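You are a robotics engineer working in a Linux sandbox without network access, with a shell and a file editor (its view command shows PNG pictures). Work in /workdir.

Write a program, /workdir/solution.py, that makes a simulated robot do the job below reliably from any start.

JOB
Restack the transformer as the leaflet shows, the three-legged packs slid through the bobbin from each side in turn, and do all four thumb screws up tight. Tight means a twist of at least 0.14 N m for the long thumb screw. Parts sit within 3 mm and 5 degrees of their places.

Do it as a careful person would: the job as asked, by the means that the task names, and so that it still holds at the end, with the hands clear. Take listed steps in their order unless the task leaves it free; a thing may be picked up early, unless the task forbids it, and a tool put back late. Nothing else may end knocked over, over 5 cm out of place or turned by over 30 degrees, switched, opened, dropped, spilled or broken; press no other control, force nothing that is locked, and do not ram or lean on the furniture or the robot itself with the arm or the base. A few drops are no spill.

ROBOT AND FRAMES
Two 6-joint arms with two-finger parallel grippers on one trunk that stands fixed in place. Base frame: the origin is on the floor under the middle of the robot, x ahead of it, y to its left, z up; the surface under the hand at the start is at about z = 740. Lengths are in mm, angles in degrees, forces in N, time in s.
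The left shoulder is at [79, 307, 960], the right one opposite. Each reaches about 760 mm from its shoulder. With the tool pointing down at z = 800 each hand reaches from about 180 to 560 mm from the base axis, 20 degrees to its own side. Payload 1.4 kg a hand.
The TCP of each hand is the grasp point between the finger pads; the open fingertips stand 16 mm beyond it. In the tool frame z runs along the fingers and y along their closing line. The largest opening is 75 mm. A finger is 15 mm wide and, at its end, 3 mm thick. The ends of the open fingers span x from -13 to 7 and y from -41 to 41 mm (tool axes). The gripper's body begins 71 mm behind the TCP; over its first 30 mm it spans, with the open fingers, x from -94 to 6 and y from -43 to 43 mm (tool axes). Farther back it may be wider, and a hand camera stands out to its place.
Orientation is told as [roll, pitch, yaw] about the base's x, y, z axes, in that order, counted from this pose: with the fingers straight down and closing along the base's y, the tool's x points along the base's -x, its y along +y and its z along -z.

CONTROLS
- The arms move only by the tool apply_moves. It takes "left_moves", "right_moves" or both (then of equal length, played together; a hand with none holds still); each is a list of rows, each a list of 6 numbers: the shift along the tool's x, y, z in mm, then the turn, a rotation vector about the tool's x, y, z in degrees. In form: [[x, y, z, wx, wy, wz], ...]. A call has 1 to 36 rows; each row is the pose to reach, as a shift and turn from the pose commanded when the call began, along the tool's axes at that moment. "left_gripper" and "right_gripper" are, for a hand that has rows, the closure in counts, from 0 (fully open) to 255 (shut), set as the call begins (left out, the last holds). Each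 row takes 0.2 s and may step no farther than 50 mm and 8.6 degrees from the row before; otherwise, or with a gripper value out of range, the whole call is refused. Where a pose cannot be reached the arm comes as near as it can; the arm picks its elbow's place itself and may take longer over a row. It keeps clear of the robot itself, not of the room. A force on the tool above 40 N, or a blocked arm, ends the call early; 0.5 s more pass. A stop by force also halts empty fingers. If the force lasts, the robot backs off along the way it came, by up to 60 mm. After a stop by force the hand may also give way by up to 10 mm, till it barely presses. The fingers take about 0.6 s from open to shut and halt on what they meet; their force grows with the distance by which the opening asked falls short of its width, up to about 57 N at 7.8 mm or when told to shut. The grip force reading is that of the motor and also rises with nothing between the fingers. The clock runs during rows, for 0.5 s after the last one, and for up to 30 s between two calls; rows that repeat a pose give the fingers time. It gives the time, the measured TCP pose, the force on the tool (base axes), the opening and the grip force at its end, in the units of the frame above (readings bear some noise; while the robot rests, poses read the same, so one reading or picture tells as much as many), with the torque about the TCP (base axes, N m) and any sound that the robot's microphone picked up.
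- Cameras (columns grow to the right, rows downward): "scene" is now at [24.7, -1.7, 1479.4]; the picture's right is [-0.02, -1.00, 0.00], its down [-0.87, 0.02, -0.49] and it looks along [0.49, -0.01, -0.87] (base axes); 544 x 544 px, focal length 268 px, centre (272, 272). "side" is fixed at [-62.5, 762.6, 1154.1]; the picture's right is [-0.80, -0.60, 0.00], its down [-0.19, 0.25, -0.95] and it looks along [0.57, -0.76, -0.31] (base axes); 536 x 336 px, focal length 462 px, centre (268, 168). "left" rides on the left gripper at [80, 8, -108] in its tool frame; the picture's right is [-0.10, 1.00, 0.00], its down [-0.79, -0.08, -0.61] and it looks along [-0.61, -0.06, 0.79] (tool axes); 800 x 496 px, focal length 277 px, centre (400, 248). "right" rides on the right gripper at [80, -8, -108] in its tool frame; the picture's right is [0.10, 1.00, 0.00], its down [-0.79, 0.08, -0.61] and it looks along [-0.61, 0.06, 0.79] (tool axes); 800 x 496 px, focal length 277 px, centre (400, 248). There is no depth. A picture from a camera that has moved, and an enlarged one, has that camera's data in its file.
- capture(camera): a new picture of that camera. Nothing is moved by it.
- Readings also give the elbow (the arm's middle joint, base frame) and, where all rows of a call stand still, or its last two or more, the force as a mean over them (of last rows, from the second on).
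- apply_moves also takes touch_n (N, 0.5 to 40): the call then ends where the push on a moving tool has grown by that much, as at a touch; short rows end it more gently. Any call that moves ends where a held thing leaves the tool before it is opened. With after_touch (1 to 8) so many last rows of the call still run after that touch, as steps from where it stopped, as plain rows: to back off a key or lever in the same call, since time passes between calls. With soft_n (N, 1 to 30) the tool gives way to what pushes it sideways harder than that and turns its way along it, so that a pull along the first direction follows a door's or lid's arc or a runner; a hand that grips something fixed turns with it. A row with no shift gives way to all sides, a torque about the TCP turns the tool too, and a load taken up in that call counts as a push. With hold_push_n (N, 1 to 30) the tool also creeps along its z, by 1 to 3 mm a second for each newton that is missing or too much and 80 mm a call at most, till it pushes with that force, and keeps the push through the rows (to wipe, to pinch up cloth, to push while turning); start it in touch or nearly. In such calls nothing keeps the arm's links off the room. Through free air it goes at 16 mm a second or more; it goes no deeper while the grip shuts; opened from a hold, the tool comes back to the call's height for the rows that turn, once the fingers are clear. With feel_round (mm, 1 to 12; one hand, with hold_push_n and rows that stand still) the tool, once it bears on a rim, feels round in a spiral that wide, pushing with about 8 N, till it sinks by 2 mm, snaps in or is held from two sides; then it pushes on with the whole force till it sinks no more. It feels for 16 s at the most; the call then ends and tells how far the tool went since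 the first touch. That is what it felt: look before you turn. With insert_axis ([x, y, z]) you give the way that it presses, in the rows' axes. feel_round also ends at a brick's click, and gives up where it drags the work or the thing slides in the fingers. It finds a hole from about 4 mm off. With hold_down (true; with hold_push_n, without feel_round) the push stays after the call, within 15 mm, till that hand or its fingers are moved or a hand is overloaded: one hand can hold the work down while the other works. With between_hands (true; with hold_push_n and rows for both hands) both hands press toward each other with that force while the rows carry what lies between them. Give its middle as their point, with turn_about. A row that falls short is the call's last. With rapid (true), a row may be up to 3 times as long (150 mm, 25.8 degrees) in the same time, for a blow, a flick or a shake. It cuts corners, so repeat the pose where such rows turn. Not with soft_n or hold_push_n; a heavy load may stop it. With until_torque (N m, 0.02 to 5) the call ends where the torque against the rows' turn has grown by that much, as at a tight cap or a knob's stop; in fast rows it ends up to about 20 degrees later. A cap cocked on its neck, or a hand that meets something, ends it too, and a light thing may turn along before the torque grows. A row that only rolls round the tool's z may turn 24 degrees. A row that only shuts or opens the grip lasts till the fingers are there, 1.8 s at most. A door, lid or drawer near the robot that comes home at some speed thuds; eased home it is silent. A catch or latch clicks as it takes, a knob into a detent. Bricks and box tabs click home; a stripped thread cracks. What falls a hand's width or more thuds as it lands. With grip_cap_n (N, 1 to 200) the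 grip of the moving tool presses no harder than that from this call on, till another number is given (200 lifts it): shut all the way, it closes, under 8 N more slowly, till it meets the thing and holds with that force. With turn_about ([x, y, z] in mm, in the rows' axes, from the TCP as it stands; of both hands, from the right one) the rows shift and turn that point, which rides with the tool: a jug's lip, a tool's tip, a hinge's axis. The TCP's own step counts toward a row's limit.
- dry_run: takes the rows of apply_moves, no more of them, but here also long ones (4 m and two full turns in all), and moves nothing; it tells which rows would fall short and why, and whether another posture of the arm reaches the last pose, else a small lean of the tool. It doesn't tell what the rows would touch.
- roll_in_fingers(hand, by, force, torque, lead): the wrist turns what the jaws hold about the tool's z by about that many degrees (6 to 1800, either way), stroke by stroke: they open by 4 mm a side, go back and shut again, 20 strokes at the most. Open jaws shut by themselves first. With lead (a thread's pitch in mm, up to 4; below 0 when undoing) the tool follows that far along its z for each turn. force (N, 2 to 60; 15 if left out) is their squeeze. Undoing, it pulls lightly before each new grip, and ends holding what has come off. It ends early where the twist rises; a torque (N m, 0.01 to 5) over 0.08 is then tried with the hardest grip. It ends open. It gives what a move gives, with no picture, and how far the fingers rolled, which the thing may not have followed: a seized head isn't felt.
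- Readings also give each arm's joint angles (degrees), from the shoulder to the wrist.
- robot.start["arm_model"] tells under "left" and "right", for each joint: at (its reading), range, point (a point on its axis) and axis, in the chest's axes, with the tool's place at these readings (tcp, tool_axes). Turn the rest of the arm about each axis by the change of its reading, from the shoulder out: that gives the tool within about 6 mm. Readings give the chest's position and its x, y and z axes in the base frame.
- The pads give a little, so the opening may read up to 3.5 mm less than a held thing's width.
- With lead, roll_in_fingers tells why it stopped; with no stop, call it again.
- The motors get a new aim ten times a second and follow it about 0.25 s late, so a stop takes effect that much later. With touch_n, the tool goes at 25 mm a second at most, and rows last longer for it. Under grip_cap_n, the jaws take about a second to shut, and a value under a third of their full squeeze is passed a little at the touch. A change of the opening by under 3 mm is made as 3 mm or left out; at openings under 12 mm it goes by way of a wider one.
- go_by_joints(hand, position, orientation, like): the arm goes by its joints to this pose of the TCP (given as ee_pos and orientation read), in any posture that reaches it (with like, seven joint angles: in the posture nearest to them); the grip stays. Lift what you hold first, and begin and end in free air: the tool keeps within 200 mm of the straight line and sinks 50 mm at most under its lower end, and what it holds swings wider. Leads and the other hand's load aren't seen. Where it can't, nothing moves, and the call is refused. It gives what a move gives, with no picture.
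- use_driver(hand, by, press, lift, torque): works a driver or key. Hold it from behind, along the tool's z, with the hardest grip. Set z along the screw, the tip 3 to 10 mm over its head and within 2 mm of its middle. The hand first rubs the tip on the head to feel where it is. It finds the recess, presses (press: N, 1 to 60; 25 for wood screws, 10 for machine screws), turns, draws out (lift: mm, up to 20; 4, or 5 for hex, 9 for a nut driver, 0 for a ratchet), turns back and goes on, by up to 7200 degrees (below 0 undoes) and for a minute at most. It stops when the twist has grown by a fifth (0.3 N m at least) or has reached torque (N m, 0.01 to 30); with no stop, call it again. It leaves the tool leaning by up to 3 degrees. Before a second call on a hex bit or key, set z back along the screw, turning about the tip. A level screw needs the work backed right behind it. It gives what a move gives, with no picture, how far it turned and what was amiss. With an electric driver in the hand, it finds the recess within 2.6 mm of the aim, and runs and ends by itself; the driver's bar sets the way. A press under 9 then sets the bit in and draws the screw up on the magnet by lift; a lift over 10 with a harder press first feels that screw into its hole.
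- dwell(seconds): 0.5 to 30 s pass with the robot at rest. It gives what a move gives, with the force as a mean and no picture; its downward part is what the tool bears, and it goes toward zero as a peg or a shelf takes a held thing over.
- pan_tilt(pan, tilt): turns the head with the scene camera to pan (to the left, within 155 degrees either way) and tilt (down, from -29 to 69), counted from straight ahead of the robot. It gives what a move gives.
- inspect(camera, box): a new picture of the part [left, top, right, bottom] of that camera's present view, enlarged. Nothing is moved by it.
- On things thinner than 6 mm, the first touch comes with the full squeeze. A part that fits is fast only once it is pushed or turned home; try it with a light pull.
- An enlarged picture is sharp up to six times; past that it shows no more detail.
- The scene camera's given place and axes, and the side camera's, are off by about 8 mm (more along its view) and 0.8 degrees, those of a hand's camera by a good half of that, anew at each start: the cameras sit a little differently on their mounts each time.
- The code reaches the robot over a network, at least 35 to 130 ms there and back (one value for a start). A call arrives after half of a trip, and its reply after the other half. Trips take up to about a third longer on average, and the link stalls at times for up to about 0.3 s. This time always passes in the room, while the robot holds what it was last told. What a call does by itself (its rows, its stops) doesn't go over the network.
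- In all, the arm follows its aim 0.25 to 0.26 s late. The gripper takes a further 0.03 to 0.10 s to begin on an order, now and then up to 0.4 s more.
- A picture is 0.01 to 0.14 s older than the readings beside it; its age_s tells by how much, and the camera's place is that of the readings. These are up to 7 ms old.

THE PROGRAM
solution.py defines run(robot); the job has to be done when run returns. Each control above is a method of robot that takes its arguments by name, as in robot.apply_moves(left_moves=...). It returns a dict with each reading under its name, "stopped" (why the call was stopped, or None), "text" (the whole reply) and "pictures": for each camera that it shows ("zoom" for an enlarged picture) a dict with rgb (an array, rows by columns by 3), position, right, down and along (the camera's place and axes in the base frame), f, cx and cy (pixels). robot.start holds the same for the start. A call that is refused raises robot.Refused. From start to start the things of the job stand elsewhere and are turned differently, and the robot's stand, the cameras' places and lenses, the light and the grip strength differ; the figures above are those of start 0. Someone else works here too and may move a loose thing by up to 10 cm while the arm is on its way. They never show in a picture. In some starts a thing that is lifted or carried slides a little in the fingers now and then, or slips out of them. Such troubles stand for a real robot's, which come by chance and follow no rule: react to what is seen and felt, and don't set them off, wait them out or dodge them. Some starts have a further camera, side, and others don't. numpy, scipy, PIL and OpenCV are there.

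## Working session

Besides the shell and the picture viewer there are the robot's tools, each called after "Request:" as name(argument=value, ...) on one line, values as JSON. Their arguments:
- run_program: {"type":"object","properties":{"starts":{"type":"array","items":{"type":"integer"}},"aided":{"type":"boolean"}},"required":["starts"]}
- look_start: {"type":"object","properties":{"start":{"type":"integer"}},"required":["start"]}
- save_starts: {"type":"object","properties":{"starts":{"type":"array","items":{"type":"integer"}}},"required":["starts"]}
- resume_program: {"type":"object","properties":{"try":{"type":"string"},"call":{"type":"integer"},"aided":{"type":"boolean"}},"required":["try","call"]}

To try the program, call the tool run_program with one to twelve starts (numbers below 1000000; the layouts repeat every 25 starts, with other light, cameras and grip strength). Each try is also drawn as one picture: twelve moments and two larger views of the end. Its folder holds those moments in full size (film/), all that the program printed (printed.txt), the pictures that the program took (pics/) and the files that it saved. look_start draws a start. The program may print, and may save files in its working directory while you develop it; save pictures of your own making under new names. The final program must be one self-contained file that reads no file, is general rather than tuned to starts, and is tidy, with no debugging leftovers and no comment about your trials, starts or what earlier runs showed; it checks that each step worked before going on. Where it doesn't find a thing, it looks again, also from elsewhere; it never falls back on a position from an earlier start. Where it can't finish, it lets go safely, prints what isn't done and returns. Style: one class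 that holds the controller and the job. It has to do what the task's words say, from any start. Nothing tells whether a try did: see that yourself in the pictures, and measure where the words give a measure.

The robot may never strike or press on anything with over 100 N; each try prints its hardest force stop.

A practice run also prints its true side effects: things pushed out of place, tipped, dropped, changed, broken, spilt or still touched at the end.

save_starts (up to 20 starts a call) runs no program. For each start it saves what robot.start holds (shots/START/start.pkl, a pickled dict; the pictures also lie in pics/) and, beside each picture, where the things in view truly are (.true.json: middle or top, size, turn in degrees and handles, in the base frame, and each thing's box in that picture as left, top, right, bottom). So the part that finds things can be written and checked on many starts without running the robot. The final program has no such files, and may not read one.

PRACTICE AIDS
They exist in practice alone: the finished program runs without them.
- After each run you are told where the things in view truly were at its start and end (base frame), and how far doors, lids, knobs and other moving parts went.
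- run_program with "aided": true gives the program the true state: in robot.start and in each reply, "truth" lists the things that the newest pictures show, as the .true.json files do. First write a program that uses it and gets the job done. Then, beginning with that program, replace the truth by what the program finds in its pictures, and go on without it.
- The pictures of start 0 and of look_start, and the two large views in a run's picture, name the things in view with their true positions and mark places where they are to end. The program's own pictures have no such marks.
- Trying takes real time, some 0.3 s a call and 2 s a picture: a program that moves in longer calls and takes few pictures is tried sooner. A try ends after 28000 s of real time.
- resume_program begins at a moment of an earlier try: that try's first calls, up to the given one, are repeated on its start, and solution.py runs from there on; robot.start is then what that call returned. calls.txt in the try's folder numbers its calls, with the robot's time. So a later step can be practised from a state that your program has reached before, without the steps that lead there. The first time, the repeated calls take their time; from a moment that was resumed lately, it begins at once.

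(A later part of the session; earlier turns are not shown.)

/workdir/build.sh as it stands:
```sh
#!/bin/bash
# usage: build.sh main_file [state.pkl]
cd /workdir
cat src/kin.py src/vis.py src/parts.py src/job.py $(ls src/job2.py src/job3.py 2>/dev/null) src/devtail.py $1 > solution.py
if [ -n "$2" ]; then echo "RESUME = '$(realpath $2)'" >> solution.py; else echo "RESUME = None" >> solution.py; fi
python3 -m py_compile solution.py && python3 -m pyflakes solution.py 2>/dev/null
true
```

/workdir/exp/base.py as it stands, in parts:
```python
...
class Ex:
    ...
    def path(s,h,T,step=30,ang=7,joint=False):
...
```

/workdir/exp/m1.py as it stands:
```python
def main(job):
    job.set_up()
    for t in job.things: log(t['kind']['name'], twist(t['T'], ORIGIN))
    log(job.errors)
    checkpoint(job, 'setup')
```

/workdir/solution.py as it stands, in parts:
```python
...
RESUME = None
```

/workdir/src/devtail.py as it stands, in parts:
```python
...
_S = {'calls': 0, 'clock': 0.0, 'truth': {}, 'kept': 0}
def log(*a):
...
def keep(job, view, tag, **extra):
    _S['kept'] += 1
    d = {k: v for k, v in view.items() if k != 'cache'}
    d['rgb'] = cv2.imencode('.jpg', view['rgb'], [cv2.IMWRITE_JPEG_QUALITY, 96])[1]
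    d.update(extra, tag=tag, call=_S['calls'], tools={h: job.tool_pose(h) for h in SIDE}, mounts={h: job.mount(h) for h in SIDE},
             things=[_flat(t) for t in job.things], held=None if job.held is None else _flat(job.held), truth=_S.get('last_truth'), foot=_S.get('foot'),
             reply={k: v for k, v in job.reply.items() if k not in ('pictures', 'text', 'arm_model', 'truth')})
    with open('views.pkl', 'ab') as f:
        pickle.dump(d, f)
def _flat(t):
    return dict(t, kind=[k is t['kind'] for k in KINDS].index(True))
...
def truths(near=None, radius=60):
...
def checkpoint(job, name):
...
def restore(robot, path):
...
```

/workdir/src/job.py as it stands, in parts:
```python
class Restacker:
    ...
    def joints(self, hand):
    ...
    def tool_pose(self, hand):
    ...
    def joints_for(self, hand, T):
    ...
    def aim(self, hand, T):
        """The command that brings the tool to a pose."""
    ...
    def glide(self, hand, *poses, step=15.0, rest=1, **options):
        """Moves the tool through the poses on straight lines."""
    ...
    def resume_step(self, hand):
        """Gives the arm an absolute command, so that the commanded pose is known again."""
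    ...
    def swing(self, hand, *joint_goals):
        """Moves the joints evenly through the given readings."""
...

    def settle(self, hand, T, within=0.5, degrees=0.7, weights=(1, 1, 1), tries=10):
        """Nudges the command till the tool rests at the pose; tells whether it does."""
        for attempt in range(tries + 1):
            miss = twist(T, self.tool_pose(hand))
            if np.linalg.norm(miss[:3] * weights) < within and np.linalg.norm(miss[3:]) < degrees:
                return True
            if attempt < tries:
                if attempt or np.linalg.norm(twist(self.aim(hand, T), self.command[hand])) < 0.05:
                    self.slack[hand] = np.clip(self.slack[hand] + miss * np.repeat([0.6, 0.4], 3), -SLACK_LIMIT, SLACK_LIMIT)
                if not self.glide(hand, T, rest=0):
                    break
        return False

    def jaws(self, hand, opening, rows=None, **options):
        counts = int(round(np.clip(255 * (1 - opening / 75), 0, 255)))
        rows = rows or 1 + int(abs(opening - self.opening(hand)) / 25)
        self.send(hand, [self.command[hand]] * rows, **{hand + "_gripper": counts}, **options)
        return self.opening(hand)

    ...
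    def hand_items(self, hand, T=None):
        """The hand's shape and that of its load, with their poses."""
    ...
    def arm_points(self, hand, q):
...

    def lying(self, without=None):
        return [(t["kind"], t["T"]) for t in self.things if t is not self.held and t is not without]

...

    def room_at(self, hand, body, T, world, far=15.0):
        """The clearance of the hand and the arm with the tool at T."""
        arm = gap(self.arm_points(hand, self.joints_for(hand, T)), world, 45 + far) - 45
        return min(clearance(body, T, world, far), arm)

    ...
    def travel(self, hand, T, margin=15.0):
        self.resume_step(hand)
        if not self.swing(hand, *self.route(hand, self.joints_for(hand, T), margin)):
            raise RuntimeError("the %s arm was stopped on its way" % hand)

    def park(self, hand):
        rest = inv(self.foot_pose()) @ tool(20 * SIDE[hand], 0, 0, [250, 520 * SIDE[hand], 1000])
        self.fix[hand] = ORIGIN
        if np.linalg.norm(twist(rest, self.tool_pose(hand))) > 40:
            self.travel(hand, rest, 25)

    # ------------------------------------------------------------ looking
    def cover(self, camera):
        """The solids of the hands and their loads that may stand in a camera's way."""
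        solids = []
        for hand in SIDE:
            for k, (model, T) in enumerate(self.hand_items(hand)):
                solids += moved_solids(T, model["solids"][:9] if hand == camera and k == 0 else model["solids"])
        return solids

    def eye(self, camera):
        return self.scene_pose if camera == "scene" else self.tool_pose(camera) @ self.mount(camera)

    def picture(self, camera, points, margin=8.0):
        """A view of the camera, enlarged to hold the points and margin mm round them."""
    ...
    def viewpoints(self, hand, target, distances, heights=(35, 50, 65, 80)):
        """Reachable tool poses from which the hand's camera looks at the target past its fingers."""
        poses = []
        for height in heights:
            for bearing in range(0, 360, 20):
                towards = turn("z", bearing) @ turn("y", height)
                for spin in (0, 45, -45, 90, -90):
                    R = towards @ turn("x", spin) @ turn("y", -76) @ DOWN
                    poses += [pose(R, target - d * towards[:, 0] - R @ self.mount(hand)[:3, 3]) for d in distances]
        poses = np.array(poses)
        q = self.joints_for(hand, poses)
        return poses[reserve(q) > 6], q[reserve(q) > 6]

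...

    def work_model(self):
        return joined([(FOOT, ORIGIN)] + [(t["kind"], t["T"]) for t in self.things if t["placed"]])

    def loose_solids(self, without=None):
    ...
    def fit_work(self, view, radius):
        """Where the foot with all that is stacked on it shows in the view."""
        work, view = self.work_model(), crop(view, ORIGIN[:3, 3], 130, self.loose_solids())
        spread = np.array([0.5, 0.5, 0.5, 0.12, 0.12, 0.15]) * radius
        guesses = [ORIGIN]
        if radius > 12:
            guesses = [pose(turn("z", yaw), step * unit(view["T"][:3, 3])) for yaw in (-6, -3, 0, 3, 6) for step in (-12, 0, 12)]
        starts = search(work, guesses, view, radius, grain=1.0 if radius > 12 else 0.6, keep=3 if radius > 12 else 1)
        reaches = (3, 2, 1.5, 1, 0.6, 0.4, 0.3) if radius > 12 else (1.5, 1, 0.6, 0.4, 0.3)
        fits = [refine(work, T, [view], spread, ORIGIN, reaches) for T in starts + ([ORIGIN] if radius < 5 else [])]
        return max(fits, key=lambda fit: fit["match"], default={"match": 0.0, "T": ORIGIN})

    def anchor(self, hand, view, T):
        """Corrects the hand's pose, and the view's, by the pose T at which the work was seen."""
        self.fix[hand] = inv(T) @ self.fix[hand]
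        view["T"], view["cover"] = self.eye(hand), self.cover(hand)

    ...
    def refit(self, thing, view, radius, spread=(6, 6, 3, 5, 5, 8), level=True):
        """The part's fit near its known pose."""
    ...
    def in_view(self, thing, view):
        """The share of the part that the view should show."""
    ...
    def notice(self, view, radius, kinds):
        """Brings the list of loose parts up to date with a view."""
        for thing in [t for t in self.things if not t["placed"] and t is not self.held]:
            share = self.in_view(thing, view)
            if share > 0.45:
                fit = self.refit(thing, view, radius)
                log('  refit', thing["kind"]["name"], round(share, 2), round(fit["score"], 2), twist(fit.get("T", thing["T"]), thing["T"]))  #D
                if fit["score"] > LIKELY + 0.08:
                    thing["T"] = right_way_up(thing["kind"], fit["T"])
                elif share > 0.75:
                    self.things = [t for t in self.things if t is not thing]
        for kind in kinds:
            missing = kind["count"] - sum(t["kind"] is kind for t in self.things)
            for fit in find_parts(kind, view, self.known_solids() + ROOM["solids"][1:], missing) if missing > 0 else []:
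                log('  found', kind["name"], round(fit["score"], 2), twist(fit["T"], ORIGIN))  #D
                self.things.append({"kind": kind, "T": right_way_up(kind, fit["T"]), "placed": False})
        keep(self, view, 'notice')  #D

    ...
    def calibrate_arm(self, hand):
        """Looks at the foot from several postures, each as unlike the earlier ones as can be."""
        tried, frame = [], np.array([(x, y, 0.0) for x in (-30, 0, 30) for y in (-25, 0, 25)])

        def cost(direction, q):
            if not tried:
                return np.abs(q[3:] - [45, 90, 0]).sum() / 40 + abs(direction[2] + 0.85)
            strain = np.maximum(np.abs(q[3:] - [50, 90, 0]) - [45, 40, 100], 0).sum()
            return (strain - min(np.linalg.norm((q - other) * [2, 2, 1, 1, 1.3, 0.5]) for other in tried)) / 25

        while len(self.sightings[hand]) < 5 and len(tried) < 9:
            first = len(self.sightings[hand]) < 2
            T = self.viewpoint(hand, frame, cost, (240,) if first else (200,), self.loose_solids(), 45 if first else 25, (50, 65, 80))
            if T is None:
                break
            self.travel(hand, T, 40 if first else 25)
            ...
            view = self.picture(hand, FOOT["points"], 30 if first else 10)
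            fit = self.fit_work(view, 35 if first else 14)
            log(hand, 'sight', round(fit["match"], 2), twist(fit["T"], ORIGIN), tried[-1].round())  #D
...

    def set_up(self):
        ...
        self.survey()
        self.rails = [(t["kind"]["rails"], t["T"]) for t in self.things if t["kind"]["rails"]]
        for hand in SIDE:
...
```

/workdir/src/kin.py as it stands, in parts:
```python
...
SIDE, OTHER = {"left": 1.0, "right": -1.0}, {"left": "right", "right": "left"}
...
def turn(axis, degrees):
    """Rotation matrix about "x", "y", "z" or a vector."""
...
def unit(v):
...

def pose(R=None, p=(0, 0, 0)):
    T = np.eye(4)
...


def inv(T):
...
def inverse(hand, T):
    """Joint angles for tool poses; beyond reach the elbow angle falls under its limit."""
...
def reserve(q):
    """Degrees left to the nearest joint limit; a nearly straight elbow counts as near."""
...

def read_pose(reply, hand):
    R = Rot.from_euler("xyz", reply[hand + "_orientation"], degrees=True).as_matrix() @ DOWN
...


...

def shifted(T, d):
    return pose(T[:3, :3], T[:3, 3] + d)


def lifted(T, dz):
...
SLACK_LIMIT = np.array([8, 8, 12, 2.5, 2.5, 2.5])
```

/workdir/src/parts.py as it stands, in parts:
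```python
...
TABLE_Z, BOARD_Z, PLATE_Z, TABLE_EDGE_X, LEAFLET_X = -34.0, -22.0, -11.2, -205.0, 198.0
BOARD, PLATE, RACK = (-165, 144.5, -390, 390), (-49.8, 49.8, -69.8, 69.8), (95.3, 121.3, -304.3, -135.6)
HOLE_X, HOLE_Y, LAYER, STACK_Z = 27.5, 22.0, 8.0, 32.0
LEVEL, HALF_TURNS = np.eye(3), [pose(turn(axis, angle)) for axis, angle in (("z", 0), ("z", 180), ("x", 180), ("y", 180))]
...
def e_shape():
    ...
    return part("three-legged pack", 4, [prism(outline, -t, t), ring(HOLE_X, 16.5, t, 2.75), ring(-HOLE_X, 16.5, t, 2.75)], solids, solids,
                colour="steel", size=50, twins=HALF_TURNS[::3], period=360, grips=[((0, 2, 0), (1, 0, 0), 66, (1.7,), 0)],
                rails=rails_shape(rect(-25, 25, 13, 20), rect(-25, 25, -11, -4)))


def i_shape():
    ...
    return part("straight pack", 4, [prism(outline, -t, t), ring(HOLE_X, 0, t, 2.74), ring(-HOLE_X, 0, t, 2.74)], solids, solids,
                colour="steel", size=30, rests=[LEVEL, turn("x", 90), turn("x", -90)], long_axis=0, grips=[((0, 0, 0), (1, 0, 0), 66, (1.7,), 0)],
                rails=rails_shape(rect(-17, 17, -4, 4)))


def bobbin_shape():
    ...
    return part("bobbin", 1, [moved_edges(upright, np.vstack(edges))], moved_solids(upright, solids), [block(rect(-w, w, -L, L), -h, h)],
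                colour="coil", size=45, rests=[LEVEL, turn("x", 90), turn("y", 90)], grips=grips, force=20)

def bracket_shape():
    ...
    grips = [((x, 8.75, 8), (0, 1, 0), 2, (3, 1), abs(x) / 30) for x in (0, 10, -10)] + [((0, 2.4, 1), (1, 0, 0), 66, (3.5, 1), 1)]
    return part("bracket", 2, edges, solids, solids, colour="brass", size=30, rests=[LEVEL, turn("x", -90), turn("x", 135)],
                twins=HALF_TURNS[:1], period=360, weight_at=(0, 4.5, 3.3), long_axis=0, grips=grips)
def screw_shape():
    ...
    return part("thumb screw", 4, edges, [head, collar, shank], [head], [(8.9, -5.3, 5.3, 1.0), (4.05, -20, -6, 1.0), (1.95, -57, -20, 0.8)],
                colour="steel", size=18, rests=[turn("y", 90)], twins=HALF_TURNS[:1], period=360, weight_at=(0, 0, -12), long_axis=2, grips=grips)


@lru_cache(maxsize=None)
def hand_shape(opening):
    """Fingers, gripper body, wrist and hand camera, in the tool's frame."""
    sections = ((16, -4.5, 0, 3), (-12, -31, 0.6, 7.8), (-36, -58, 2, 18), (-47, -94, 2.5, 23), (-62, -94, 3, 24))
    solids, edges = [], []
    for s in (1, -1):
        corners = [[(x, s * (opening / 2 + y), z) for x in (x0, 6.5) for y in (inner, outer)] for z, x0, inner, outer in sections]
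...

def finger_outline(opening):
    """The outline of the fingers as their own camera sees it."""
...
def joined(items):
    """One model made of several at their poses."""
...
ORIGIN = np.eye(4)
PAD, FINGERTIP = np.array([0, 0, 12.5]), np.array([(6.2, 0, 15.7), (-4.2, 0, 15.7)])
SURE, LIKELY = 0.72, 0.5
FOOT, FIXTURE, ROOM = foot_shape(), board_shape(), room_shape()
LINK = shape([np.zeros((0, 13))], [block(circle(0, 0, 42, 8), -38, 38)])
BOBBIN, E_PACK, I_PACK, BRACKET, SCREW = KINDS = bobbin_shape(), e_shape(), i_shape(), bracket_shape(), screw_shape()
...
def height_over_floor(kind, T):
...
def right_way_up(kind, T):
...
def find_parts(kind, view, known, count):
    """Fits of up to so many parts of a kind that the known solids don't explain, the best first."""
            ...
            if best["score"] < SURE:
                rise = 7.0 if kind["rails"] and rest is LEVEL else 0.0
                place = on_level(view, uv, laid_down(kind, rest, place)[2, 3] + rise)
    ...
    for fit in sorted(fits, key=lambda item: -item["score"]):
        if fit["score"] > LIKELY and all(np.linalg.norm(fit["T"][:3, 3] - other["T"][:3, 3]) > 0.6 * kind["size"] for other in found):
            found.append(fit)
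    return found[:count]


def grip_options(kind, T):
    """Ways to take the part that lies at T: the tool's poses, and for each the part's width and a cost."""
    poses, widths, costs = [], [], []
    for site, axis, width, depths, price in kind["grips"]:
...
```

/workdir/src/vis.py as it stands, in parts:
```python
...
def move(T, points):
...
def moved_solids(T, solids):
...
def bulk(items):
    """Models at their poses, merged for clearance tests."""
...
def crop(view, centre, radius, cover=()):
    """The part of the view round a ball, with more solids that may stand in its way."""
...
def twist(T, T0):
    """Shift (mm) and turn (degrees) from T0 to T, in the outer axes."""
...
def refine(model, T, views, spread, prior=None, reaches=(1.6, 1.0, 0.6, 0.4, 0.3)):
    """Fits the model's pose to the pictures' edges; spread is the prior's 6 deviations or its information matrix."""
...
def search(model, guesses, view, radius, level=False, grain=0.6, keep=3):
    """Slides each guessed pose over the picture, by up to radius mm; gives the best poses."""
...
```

View /workdir/runs/009_start0/film.png

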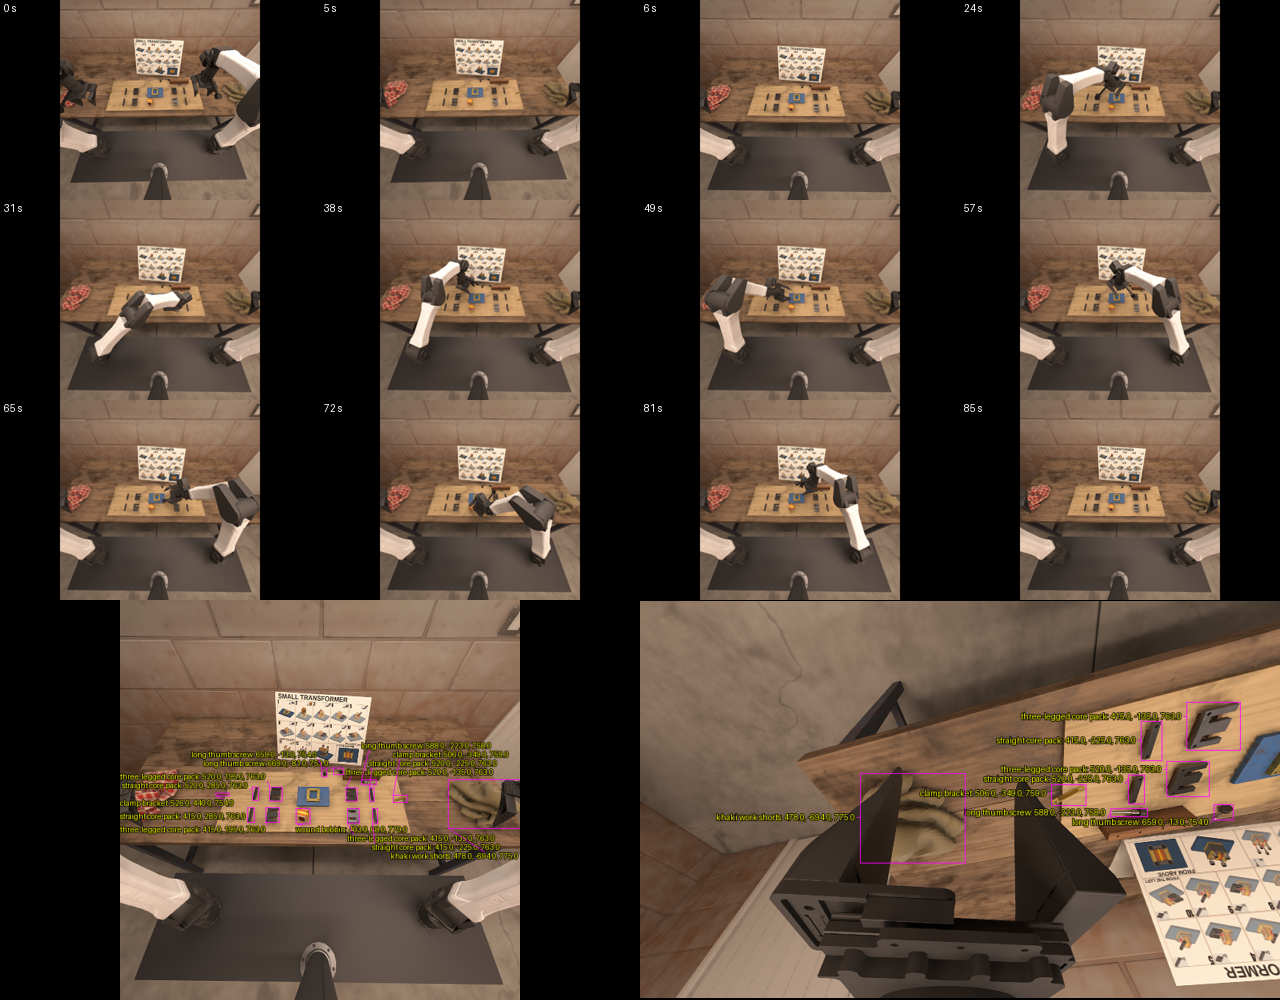

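```bash
cd /workdir
python3 - <<'EOF'
import re
s=open('src/job.py').read()
def rep(a,b,n=1):
    global s
    assert s.count(a)>=1,a
    s=s.replace(a,b) if n==0 else s.replace(a,b,n)
# settle by marks
a=s.index('    def settle('); b=s.index('    def jaws(')
s=s[:a]+'''    def settle(self, hand, T, tolerance, marks=FINGER_MARKS, tries=10):
        """Nudges the command till the tool's marks rest within the tolerance of where T puts them; tells whether they do."""
        for attempt in range(tries + 1):
            now = self.tool_pose(hand)
            miss = twist(T, now)
            trace(self, hand, T, attempt)  #D
            if (np.abs(move(T, marks) - move(now, marks)) < tolerance).all():
                return True
            if attempt < tries:
                if attempt or np.linalg.norm(twist(self.aim(hand, T), self.command[hand])) < 0.05:
                    self.slack[hand] = np.clip(self.slack[hand] + 0.55 * miss, -SLACK_LIMIT, SLACK_LIMIT)
                if not self.glide(hand, T, rest=0):
                    break
        return False

'''+s[b:]
a=s.index('    def lying('); b=s.index('    def room_at(')
s=s[:a]+'''    def pose_of(self, thing):
        return self.tool_pose(thing["hand"]) @ thing["grip"] if thing is self.held else thing["T"]

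    def items(self, *without):
        return [(t["kind"], self.pose_of(t)) for t in self.things if not any(t is other for other in without)]

    def surroundings(self, hand=None, without=None):
        """All that a hand must keep off, the other arm too if the hand is named; the floors count a little lower than they are."""
        items = [(model, lifted(ORIGIN, -1.0)) for model in (ROOM, FIXTURE)] + [(FOOT, ORIGIN)] + self.rails + self.items(without, self.held)
        if hand:
            other = OTHER[hand]
            items += self.hand_items(other) + [(LINK, pose(None, p)) for p in self.arm_points(other, self.joints(other))]
        return bulk(items)

'''+s[b:]
rep('''        self.resume_step(hand)
        if not self.swing(hand, *self.route''','''        self.resume_step(hand)
        if np.linalg.norm(twist(T, self.tool_pose(hand))) > 90:
            self.fix[hand] = ORIGIN
        if not self.swing(hand, *self.route''')
rep('''        self.fix[hand] = ORIGIN
        if np.linalg.norm(twist(rest''','''        if np.linalg.norm(twist(rest''')
a=s.index('    def cover('); b=s.index('    def eye(')
s=s[:a]+'''    def cover(self, camera):
        """The solids of the hands that may stand in a camera's way."""
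        return [s for hand in SIDE for model, T in self.hand_items(hand)[:1]
                for s in moved_solids(T, model["solids"][:9] if hand == camera else model["solids"])]

'''+s[b:]
a=s.index('    def work_model('); b=s.index('    def anchor(')
s=s[:a]+'''    def part_solids(self, without=None):
        return [s for model, T in self.items(without) for s in moved_solids(T, model["solids"])]

    def known_solids(self, without=None):
        return FOOT["solids"] + FIXTURE["solids"][1:] + self.part_solids(without)

    def fit_foot(self, view, radius):
        """Where the foot shows in the view, at most radius mm from where it should."""
        view = crop(view, ORIGIN[:3, 3], 130, self.part_solids())
        spread = np.array([0.5, 0.5, 0.5, 0.12, 0.12, 0.15]) * radius
        guesses = [ORIGIN]
        if radius > 12:
            guesses = [pose(turn("z", yaw), step * unit(view["T"][:3, 3])) for yaw in (-6, -3, 0, 3, 6) for step in (-12, 0, 12)]
        starts = search(FOOT, guesses, view, radius, grain=1.0 if radius > 12 else 0.6, keep=3 if radius > 12 else 1)
        reaches = (3, 2, 1.5, 1, 0.6, 0.4, 0.3) if radius > 5 else (1.5, 1, 0.6, 0.4, 0.3)
        fits = [refine(FOOT, T, [view], spread, ORIGIN, reaches) for T in starts + ([ORIGIN] if radius < 12 else [])]
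        return max(fits, key=lambda fit: fit["match"], default={"match": 0.0, "T": ORIGIN})

'''+s[b:]
rep('self.loose_solids()','self.part_solids()',0)
rep('self.fit_work(','self.fit_foot(',0)
rep('''            for fit in find_parts(kind, view, self.known_solids() + ROOM["solids"][1:], missing) if missing > 0 else []:''','''            for fit in find_parts(kind, view, self.known_solids() + ROOM["solids"][1:], missing) if missing > 0 else []:''')
rep('''        self.rails = [(t["kind"]["rails"], t["T"]) for t in self.things if t["kind"]["rails"]]''','''        self.rails = [(t["kind"]["rails"], pose(turn("z", bearing(t["T"][:3, 0])), (*t["T"][:2, 3], BOARD_Z + 11)))
                      for t in self.things if t["kind"]["rails"]]''')
rep('for bearing in range(0, 360, 20):','for heading in range(0, 360, 20):')
rep('turn("z", bearing) @ turn("y", height)','turn("z", heading) @ turn("y", height)')
open('src/job.py','w').write(s)

s=open('src/kin.py').read()
rep('def pose(','''def bearing(v):
    return np.degrees(np.arctan2(v[1], v[0]))


def pose(''')
rep('''def read_pose(''','''def strain(q):
    return 4 * np.exp(-reserve(q) / 8)


def read_pose(''')
rep('''def shifted(T, d):
    return pose(T[:3, :3], T[:3, 3] + d)''','''def shifted(T, d):
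    T = np.array(T)
    T[..., :3, 3] += d
    return T''')
open('src/kin.py','w').write(s)

s=open('src/parts.py').read()
rep('''SURE, LIKELY''','''FINGER_MARKS = np.array([(0, y, 14) for y in (-25, 25)] + [(0, 0, -30)], float)
SURE, LIKELY''')
rep('''def finger_outline(''','''@lru_cache(maxsize=None)
def hand_bulk(opening):
    return bulk([(hand_shape(opening), ORIGIN)])


def finger_outline(''')
rep('''        if fit["score"] > LIKELY and all(''','''        if fit["score"] > LIKELY and TABLE_EDGE_X < fit["T"][0, 3] < LEAFLET_X - 12 and all(''')
rep('''            found.append(fit)
    return found''','''            found.append(fit)
    return found''')
rep('''def grip_options(kind, T):
    """Ways to take the part that lies at T: the tool's poses, and for each the part's width and a cost."""
    poses, widths, costs = [], [], []''','''def way_out(T):
    """The steepest way up in the plane of the fingers, for tool poses."""
    y = T[..., :3, 1]
    up = [0, 0, 1] - y * y[..., 2:]
    return up / np.linalg.norm(up, axis=-1, keepdims=True)


def grip_options(kind, T):
    """Ways to take the part that lies at T: the tool's poses, and for each the part's width and a cost."""
    poses, widths, costs = [], [], []''')
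open('src/parts.py','w').write(s)

s=open('src/devtail.py').read()
rep('def _flat(','''def trace(job, hand, T, attempt):
    with open('trace.txt', 'a') as f:
        print(_S['calls'], int(hand == 'left'), attempt, *np.r_[job.joints_for(hand, T), job.joints(hand), inverse(hand, job.command[hand]), twist(T, job.tool_pose(hand))].round(3), file=f)
def _flat(''')
rep("things=[_flat(t) for t in job.things]","things=[dict(_flat(t), T=job.pose_of(t)) for t in job.things]")
open('src/devtail.py','w').write(s)
EOF
cat > src/job2.py <<'EOF'

    # ------------------------------------------------------------ planning a grip
    def plan(self, thing, T, step, hands=tuple(SIDE), near=None):
        """The cheapest way to take the part from T to one of the step's poses, or None."""
        picks, widths, costs = grip_options(thing["kind"], T)
        goals, world, options = step["poses"], self.surroundings(without=thing), []
        if near is not None:
            costs = costs + [np.linalg.norm(twist(P, near)) / 25 for P in picks]
        for hand in hands if len(picks) else ():
            q = self.joints_for(hand, picks)
            able = np.flatnonzero(np.minimum(reserve(q), reserve(self.joints_for(hand, shifted(picks, 40 * way_out(picks)))) + 3) > 4)
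            places = goals[:, None] @ (inv(T) @ picks[able])[None]
            at_goal, at_entry = self.joints_for(hand, places), self.joints_for(hand, shifted(places, step["entry"] + [0, 0, 10]))
            total = (costs + strain(q))[able] + strain(at_goal) + step["costs"][:, None] - places[..., :3, 0] @ step["facing"]
            total += 0.6 * (1 + places[..., 2, 2]) + np.abs(at_goal[..., 4] - 90) / 60 - SIDE[hand] * T[1, 3] / 800
            for g, i in np.argwhere(np.minimum(reserve(at_goal), reserve(at_entry)) > 4):
                options.append((total[g, i], hand, able[i], g))

        @lru_cache(maxsize=None)
        def at_pick(hand, i):
            rooms = []
            for spare in (12, 6):
                opening = min(int(widths[i]) + spare, 75)
                room = min(self.room_at(hand, hand_bulk(opening), shifted(picks[i], d * way_out(picks[i])), world, 6) for d in (0, 14, 34))
                rooms.append((0.4 * (6 - room) + (12 - spare) / 6 if room > 1.2 else np.inf, opening))
            return min(rooms)

        best = None
        for cost, hand, i, g in sorted(options, key=lambda option: option[0]):
            if best and cost >= best["cost"]:
                break
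            cost += at_pick(hand, i)[0]
            if cost < (best["cost"] if best else np.inf):
                room = self.room_to_place(hand, goals[g] @ inv(T) @ picks[i], widths[i], step, world)
                if room > 1.0 and (not best or cost + 0.4 * (6 - room) < best["cost"]):
                    best = {"cost": cost + 0.4 * (6 - room), "hand": hand, "pick": picks[i], "opening": at_pick(hand, i)[1],
                            "width": widths[i], "goal": goals[g]}
        return best

    def room_to_place(self, hand, T, width, step, world):
        room = self.room_at(hand, hand_bulk(min(int(width) + 7, 75)), T, world, 6)
        for opening, pose_ in ((int(width), T), (int(width), shifted(T, step["entry"])), (min(int(width) + 7, 75), shifted(T, 20 * way_out(T)))):
            if room > 0:
                room = min(room, self.room_at(hand, hand_bulk(opening), pose_, world, 6))
        return room

    # ------------------------------------------------------------ taking a part
    def look_at(self, hand, thing, radius):
        """Measures a lying part, and its neighbours, with the hand's camera; tells whether it is there."""
        kind = thing["kind"]
        view = self.picture(hand, move(thing["T"], kind["points"]), 12 + 2 * radius)
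        if radius > 5:
            fit = refine(joined([(FOOT, ORIGIN), (FIXTURE, ORIGIN)]), ORIGIN, [dict(view, cover=view["cover"] + self.part_solids(), cache={})],
                         (2.5, 2.5, 2.5, 0.15, 0.15, 0.15), None, (4, 3, 2, 1.2, 0.8))
            log('  fixture', round(fit["match"], 2), fit["count"], twist(fit["T"], ORIGIN))  #D
            if fit["match"] > 0.5:
                self.anchor(hand, view, fit["T"])
        fit = self.refit(thing, view, radius, (5, 5, 5, 6, 6, 8))
        log('  look', kind["name"], round(fit["score"], 2), fit["count"], twist(fit.get("T", thing["T"]), thing["T"]))  #D
        if fit["score"] < LIKELY + 0.1:
            keep(self, view, 'lost')  #D
            return False
        height = height_over_floor(kind, fit["T"])
        height -= RAIL_HEIGHT if kind["rails"] and height > RAIL_HEIGHT / 2 else 0
        height = height if height < 5 else 0.0
        self.anchor(hand, view, lifted(ORIGIN, height))
        thing["T"] = right_way_up(kind, lifted(fit["T"], -height))
        for other in self.things if radius > 5 else ():
            if other is not thing and not other["placed"] and self.in_view(other, view) > 0.6:
                fit = self.refit(other, view, 6)
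                if fit["score"] > SURE:
                    other["T"] = right_way_up(other["kind"], fit["T"])
        keep(self, view, 'look')  #D
        return True

    def pick(self, thing, step, plan):
        """Takes the part, looking again on the way down; gives the plan as carried out, or None."""
        hand = plan["hand"]
        self.park(OTHER[hand])
        self.travel(hand, shifted(plan["pick"], 42 * way_out(plan["pick"])))
        self.jaws(hand, plan["opening"])
        for height, radius in ((42, 12), (16, 4)):
            self.settle(hand, shifted(plan["pick"], height * way_out(plan["pick"])), 2.5 if radius > 5 else 1.5, tries=3)
            if not self.look_at(hand, thing, radius):
                self.withdraw(hand)
                self.look_for(hand, thing)
                return None
            earlier, plan = plan, self.plan(thing, thing["T"], step, (hand,), plan["pick"])
            if plan is None or np.linalg.norm(twist(plan["pick"], earlier["pick"])) > (25 if radius > 5 else 12):
                self.withdraw(hand)
                return None
            if plan["opening"] != earlier["opening"]:
                self.jaws(hand, plan["opening"])
        self.glide(hand, shifted(plan["pick"], 8 * way_out(plan["pick"])), plan["pick"], step=6)
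        self.settle(hand, plan["pick"], (1.5, 1.5, 0.8), FINGER_MARKS[:2] * [1, 0.4, 1], tries=6)
        log('  at pick', twist(self.tool_pose(hand), plan["pick"]))  #D
        grip = inv(plan["pick"]) @ thing["T"]
        grip[[0, 2], 3] = (inv(self.tool_pose(hand)) @ thing["T"])[[0, 2], 3]
        self.jaws(hand, 0, 7, grip_cap_n=thing["kind"]["force"])
        log('  gripped', self.opening(hand), self.reply[hand + "_grip_force"])  #D
        if not self.has_width(hand, plan["width"]):
            self.jaws(hand, plan["opening"], 3)
            self.withdraw(hand)
            return None
        thing.update(hand=hand, grip=grip, width=plan["width"], match=0.0)
        self.held = thing
        self.glide(hand, shifted(plan["pick"], 35 * way_out(plan["pick"])), step=8)
        self.measure_grip([self.picture(hand, move(self.pose_of(thing), thing["kind"]["points"]), 12)])
        return plan

    def has_width(self, hand, width):
        return max(width - 4, 0.25) < self.opening(hand) < width + 2.5

    def withdraw(self, hand, height=35):
        self.resume_step(hand)
        T = self.tool_pose(hand)
        self.glide(hand, shifted(T, height * way_out(T)), step=10)

    def look_for(self, hand, thing):
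        """Forgets a part that is not where it was, and looks round for it."""
        self.things = [t for t in self.things if t is not thing]
        self.notice(self.picture(hand, thing["T"][None, :3, 3], 130), 8, [thing["kind"]])

    def measure_grip(self, views):
        """Fits the held part in the views, also if it has slid in the fingers."""
        thing, kind = self.held, self.held["kind"]
        hand, T = thing["hand"], self.pose_of(thing)
        P = self.tool_pose(hand)
        views = [crop(view, T[:3, 3], 90, self.known_solids(thing)) for view in views]
        axes = np.kron(np.eye(2), P[:3, :3].T)
        loose = axes.T @ np.diag(1 / np.array([4, 1, 4, 2, 8, 2]) ** 2) @ axes
        fit = refine(kind, T, views, 16 * loose, None, (1.0, 0.6, 0.4, 0.3))
        if fit["match"] < 0.9 * thing["match"] or not thing["match"]:
            pivots = [P @ pose(None, PAD) @ pose(turn("y", angle)) @ pose(None, -PAD) @ thing["grip"] for angle in range(-18, 19, 6)]
            for start in [T] + search(kind, pivots, views[0], 9):
                wide = refine(kind, start, views, loose, None, (2.5, 1.6, 1.0, 0.6, 0.4, 0.3))
                if wide["match"] > fit["match"] + (0.04 if thing["match"] else -0.02):
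                    fit = wide
        log('  grip', round(fit["match"], 2), fit["count"], twist(inv(P) @ fit["T"], thing["grip"]))  #D
        if fit["match"] > 0.4:
            thing["grip"], thing["match"] = inv(P) @ fit["T"], fit["match"]
        keep(self, views[0], 'grip')  #D

    # ------------------------------------------------------------ putting a part in its place
    def sight_work(self, hand, radius):
        """A picture of the foot and the held part, by which the hand's pose is corrected."""
        points = np.vstack([FOOT["points"]] + [move(self.pose_of(t), t["kind"]["points"]) for t in [self.held] if t])
        view = self.picture(hand, points, 2 + radius)
        fit = self.fit_foot(view, radius)
        if fit["match"] < 0.45:
            fit = self.fit_foot(view, 14)
        log('  work', round(fit["match"], 2), fit.get("count"), twist(fit["T"], ORIGIN))  #D
        if fit["match"] < 0.45:
            keep(self, view, 'nofoot')  #D
            raise RuntimeError("the foot doesn't show in the %s hand's picture" % hand)
        self.anchor(hand, view, fit["T"])
        keep(self, view, 'work')  #D
        return view

    def steer(self, goal, tolerance, rounds=5):
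        """Brings the held part to a pose, checked by pictures; tells whether it rests there."""
        thing = self.held
        hand, corners = thing["hand"], thing["kind"]["marks"]
        for _ in range(rounds):
            self.settle(hand, goal @ inv(thing["grip"]), 0.8 * np.array(tolerance), move(thing["grip"], corners), tries=7)
            self.measure_grip([self.sight_work(hand, 3)])
            miss = move(self.pose_of(thing), corners) - move(goal, corners)
            log('  steer', twist(self.pose_of(thing), goal), np.abs(miss).max(0))  #D
            if (np.abs(miss) < tolerance).all():
                return True
        return False

    def carry(self, goal, **options):
        self.glide(self.held["hand"], goal @ inv(self.held["grip"]), **options)

    def let_go(self):
        thing = self.held
        thing["T"] = self.pose_of(thing)
        self.held = None
        self.jaws(thing["hand"], thing["width"] + 8, 3)

    def measure_placed(self, thing, view):
        fit = self.refit(thing, view, 3, (1.5, 1.5, 0.7, 1, 1, 2), False)
        log('  placed', thing["kind"]["name"], round(fit["match"], 2), fit["count"], twist(fit.get("T", ORIGIN), thing["goal"]), truths(thing["T"][:3, 3], 4))  #D
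        if fit["match"] > 0.4:
            thing["T"] = fit["T"]
        keep(self, view, 'placed')  #D

    def place(self, step, plan):
        thing, hand, goal = self.held, plan["hand"], plan["goal"]
        entry = shifted(goal, step["entry"])
        self.travel(hand, shifted(entry, 0.15 * step["entry"] + [0, 0, 20]) @ inv(thing["grip"]), 12)
        self.measure_grip([self.sight_work(hand, 8)])
        self.steer(lifted(entry, 7), (1.5, 1.5, 1.5), 1)
        self.steer(entry, step["entry_tolerance"])
        self.carry(lifted(goal, step["drop"]), step=4)
        self.steer(lifted(goal, step["drop"]), step["tolerance"])
        self.let_go()
        thing.update(placed=True, goal=goal, T=lifted(thing["T"], goal[2, 3] - thing["T"][2, 3]))
        self.withdraw(hand, 25)
        self.measure_placed(thing, self.sight_work(hand, 4))

    def do_step(self, step):
        for _ in range(6):
            loose = [t for t in self.things if t["kind"] is step["kind"] and not t["placed"]]
            plans = [(self.plan(t, t["T"], step), t) for t in loose]
            plan, thing = min([p for p in plans if p[0]], key=lambda p: p[0]["cost"])
            log('STEP', step["kind"]["name"], plan["hand"], round(plan["cost"], 1), twist(thing["T"], ORIGIN), self.joints_for(plan["hand"], plan["pick"]).round())  #D
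            plan = self.pick(thing, step, plan)
            if plan:
                self.place(step, plan)
                return
EOF
cat >> src/parts.py <<'EOF'


def step_of(kind, goal, entry, entry_tolerance, tolerance, drop, facing=(0, 0, 0)):
    """A part's move: to the entry, then straight to the goal, where it is let go from drop mm above; the camera is best on the facing side."""
    poses = np.array([goal @ twin for twin in kind["twins"]])
    return {"kind": kind, "poses": poses, "costs": np.zeros(len(poses)), "entry": np.array(entry, float), "entry_tolerance": entry_tolerance,
            "tolerance": tolerance, "drop": drop, "facing": np.array(facing, float)}


def leaflet_steps():
    """The bobbin; four layers, each a straight pack and a three-legged one from the other side; the two brackets."""
    steps = [step_of(BOBBIN, pose(None, (0, 0, 15.9)), (0, 0, 13), (0.55, 0.55, 1.2), (1.2, 1.2, 1.5), 1.5)]
    for layer, side in enumerate((1, -1, 1, -1)):
        z, turned = LAYER * (layer + 0.5), turn("z", 90 + 90 * side)
        steps += [step_of(I_PACK, pose(None, (0, HOLE_Y * side, z)), (0, 5 * side, 3), (1.5, 1.5, 1.5), (0.4, 0.4, 0.9), 1.0, (0, 2 * side, 0)),
                  step_of(E_PACK, pose(turned, (0, -5.5 * side, z)), (0, -36 * side, 0.7), (0.5, 1.2, 0.6), (0.45, 0.45, 0.8), 0.6, (0, -2 * side, 0))]
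    for side in (1, -1):
        steps.append(step_of(BRACKET, pose(turn("z", 90 - 90 * side), (0, (HOLE_Y - 0.2) * side, STACK_Z)), (0, 2 * side, 4), (1.5, 1.5, 1.5), (0.45, 0.4, 0.8), 0.9))
    return steps
EOF
python3 - <<'EOF'
s=open('/workdir/src/parts.py').read()
def rep(a,b):
    global s
    assert a in s,a
    s=s.replace(a,b,1)
rep('HOLE_X, HOLE_Y, LAYER, STACK_Z = 27.5, 22.0, 8.0, 32.0','HOLE_X, HOLE_Y, LAYER, STACK_Z, RAIL_HEIGHT = 27.5, 22.0, 8.0, 32.0, 7.0')
rep('rise = 7.0 if','rise = RAIL_HEIGHT if')
rep('''colour="steel", size=50, twins''','''marks=[(x, y, 0) for x in (-27, 27) for y in (-20, 16)], colour="steel", size=50, twins''')
rep('''colour="steel", size=30, rests''','''marks=[(x, 0, 0) for x in (-27, 27)], colour="steel", size=30, rests''')
rep('''colour="coil", size=45''','''marks=[(x, y, z) for x in (-18, 18) for y in (-13, 13) for z in (-20, 20)], colour="coil", size=45''')
rep('''colour="brass", size=30''','''marks=[(x, 0, 0) for x in (-27, 27)], colour="brass", size=30''')
rep('''colour="steel", size=18''','''marks=[(0, 0, -60), (0, 0, -42)], colour="steel", size=18''')
open('/workdir/src/parts.py','w').write(s)
EOF
cat > exp/m2.py <<'EOF'
def main(job):
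    if not RESUME:
        job.set_up()
        checkpoint(job, 'setup')
    steps = leaflet_steps()
    done = sum(t['placed'] for t in job.things)
    for k in range(done, UPTO):
        job.do_step(steps[k])
        checkpoint(job, 'step%d' % k)
UPTO = 3
EOF
./build.sh exp/m2.py runs/009_start0/state_0045_setup.pkl
cat > off.py <<'EOF'
# offline helper: loads the built program's definitions and a saved state
import os,sys
os.chdir('/workdir/tmp')
exec(open('/workdir/dev.py').read())
for _f in ('job','job2','job3'):
    pass
exec(compile(''.join(open(f'/workdir/src/{f}.py').read() for f in ('job','job2','job3','devtail') if os.path.exists(f'/workdir/src/{f}.py')),'jobs','exec'))
_LOG=sys.stdout
def keep(*a,**k): pass
def trace(*a,**k): pass
def state(run,name):
    return restore(None,glob.glob(f'/workdir/runs/{run}/state_*{name}.pkl')[0])
EOF
cat > t11.py <<'EOF'
exec(open('/workdir/off.py').read())
job=state('009_start0','setup')
for step in leaflet_steps():
    t0=time.time()
    loose=[t for t in job.things if t['kind'] is step['kind'] and not t['placed']]
    plans=[(job.plan(t,t['T'],step),t) for t in loose]
    print(step['kind']['name'],[p and round(p['cost'],1) for p,t in plans],round(time.time()-t0,1))
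    p,t=min([p for p in plans if p[0]],key=lambda p:p[0]['cost'])
    P=p['goal']@inv(t['T'])@p['pick']
    print('   ',p['hand'],t['T'][:3,3],job.joints_for(p['hand'],p['pick']).round(),job.joints_for(p['hand'],P).round(),P[:3,2],p['opening'])
    t.update(T=p['goal'],placed=True)
EOF
python3 t11.py
```

```text
bobbin [np.float64(0.7)] 0.0
    left [-105.19   38.36    1.81] [-29.  38.  96.  41. 114.  73.] [-34.  52.  68.  39.  75. -32.] [ 0.44 -0.   -0.9 ] 44
straight pack [np.float64(0.7), np.float64(0.6), np.float64(4.6), np.float64(3.0)] 0.4
    left [-94.17 255.98 -12.11] [ -1.  33. 109.  38. 107.  88.] [-29.  65.  45.  64. 101.  59.] [-0.   -0.23 -0.97] 75
three-legged pack [np.float64(1.1), None, np.float64(5.9), np.float64(1.3)] 0.1
    right [ -94.43 -166.13  -12.08] [ 15.  34. 112.  24.  56. -70.] [ 29.  60.  58.  42.  59. -54.] [ 0.    0.56 -0.83] 75
straight pack [np.float64(4.7), np.float64(1.1), np.float64(1.0)] 0.3
    right [ -95.22 -255.4   -10.75] [  5.  32. 113.  32.  62. -82.] [ 30.  61.  53.  50.  64. -55.] [-0.    0.47 -0.88] 75
three-legged pack [np.float64(0.6), np.float64(0.8), None] 0.1
    left [-94.95 165.85 -10.98] [-11.  33. 110.  33. 114.  77.] [-27.  59.  58.  52. 112.  59.] [ 0.   -0.44 -0.9 ] 75
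straight pack [np.float64(0.7), np.float64(4.7)] 0.2
    left [ 10.74 255.69 -11.69] [  2.  54.  71.  57. 115.  92.] [-26.  58.  56.  56. 109.  61.] [-0.   -0.39 -0.92] 75
three-legged pack [np.float64(6.0), np.float64(1.5)] 0.1
    right [  10.61 -165.88  -11.97] [ 14.  54.  73.  46.  63. -72.] [ 32.  65.  44.  56.  66. -53.] [ 0.    0.44 -0.9 ] 75
straight pack [np.float64(1.2)] 0.1
    right [  10.47 -255.57  -11.76] [  1.  52.  77.  50.  54. -87.] [ 29.  58.  56.  48.  61. -55.] [-0.    0.52 -0.85] 75
three-legged pack [np.float64(0.9)] 0.1
    left [ 11.28 166.25 -12.6 ] [ -8.  54.  73.  51. 115.  80.] [-27.  57.  56.  55. 112.  60.] [-0.   -0.45 -0.9 ] 75
bracket [None, np.float64(1.4)] 0.4
    left [ 18.99 409.98 -27.01] [ 18.  57.  67.  50.  81. -65.] [-30.  49.  70.  41.  77. -29.] [ 0.4   0.   -0.92] 14
bracket [np.float64(1.2)] 0.2
    right [  -2.03 -378.39  -21.48] [ -0.  40. 101.  23. 119.  67.] [ 37.  47.  76.  28. 108.  34.] [ 0.56 -0.   -0.83] 14
```

Request:
resume_program(try="009_start0", call=45, aided=true)

```text
start 0: the program ran to its end; ended at 254 s after 192 calls; force stops 0; side effects: none; picture: runs/010_start0/film.png
truly, at the start (base frame, mm): wound bobbin middle [403.0, 68.0, 779.0], turned -15.0 degrees; straight core pack middle [415.0, 285.0, 763.0], turned -90.0 degrees; three-legged core pack middle [415.0, -135.0, 763.0], turned -90.0 degrees; straight core pack middle [415.0, -225.0, 763.0], turned -90.0 degrees; three-legged core pack middle [415.0, 195.0, 763.0], turned 90.0 degrees; straight core pack middle [520.0, 285.0, 763.0], turned -90.0 degrees; three-legged core pack middle [520.0, -135.0, 763.0], turned -90.0 degrees; straight core pack middle [520.0, -225.0, 763.0], turned -90.0 degrees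; three-legged core pack middle [520.0, 195.0, 763.0], turned 90.0 degrees; clamp bracket middle [506.0, -349.0, 759.0], turned -158.0 degrees; clamp bracket middle [526.0, 440.0, 754.0], turned 172.0 degrees; long thumb screw middle [669.0, -81.0, 753.0], turned 0.0 degrees; long thumb screw middle [645.0, -159.0, 758.0], turned -40.0 degrees; long thumb screw middle [659.0, -13.0, 754.0], turned -26.0 degrees; long thumb screw middle [588.0, -223.0, 758.0], turned -163.0 degrees; transformer parts board middle [500.0, 30.0, 766.0], turned -90.0 degrees
truly, at the end (base frame, mm): wound bobbin middle [479.0, 40.0, 801.0], turned 87.0 degrees; straight core pack middle [509.0, 68.0, 778.0], turned -93.0 degrees; three-legged core pack middle [478.0, 11.0, 780.0], turned -93.0 degrees; straight core pack middle [415.0, -225.0, 763.0], turned -90.0 degrees; three-legged core pack middle [415.0, 196.0, 763.0], turned 90.0 degrees; straight core pack middle [520.0, 285.0, 763.0], turned -90.0 degrees; three-legged core pack middle [520.0, -135.0, 763.0], turned -90.0 degrees; straight core pack middle [520.0, -225.0, 763.0], turned -90.0 degrees; three-legged core pack middle [520.0, 196.0, 763.0], turned 90.0 degrees; clamp bracket middle [506.0, -348.0, 759.0], turned -158.0 degrees; clamp bracket middle [526.0, 441.0, 754.0], turned 172.0 degrees; long thumb screw middle [669.0, -80.0, 753.0], turned -1.0 degrees; long thumb screw middle [645.0, -158.0, 758.0], turned -40.0 degrees; long thumb screw middle [658.0, -13.0, 754.0], turned -26.0 degrees; long thumb screw middle [588.0, -223.0, 758.0], turned -163.0 degrees; transformer foot middle [508.0, 45.0, 763.0], turned -92.0 degrees
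```

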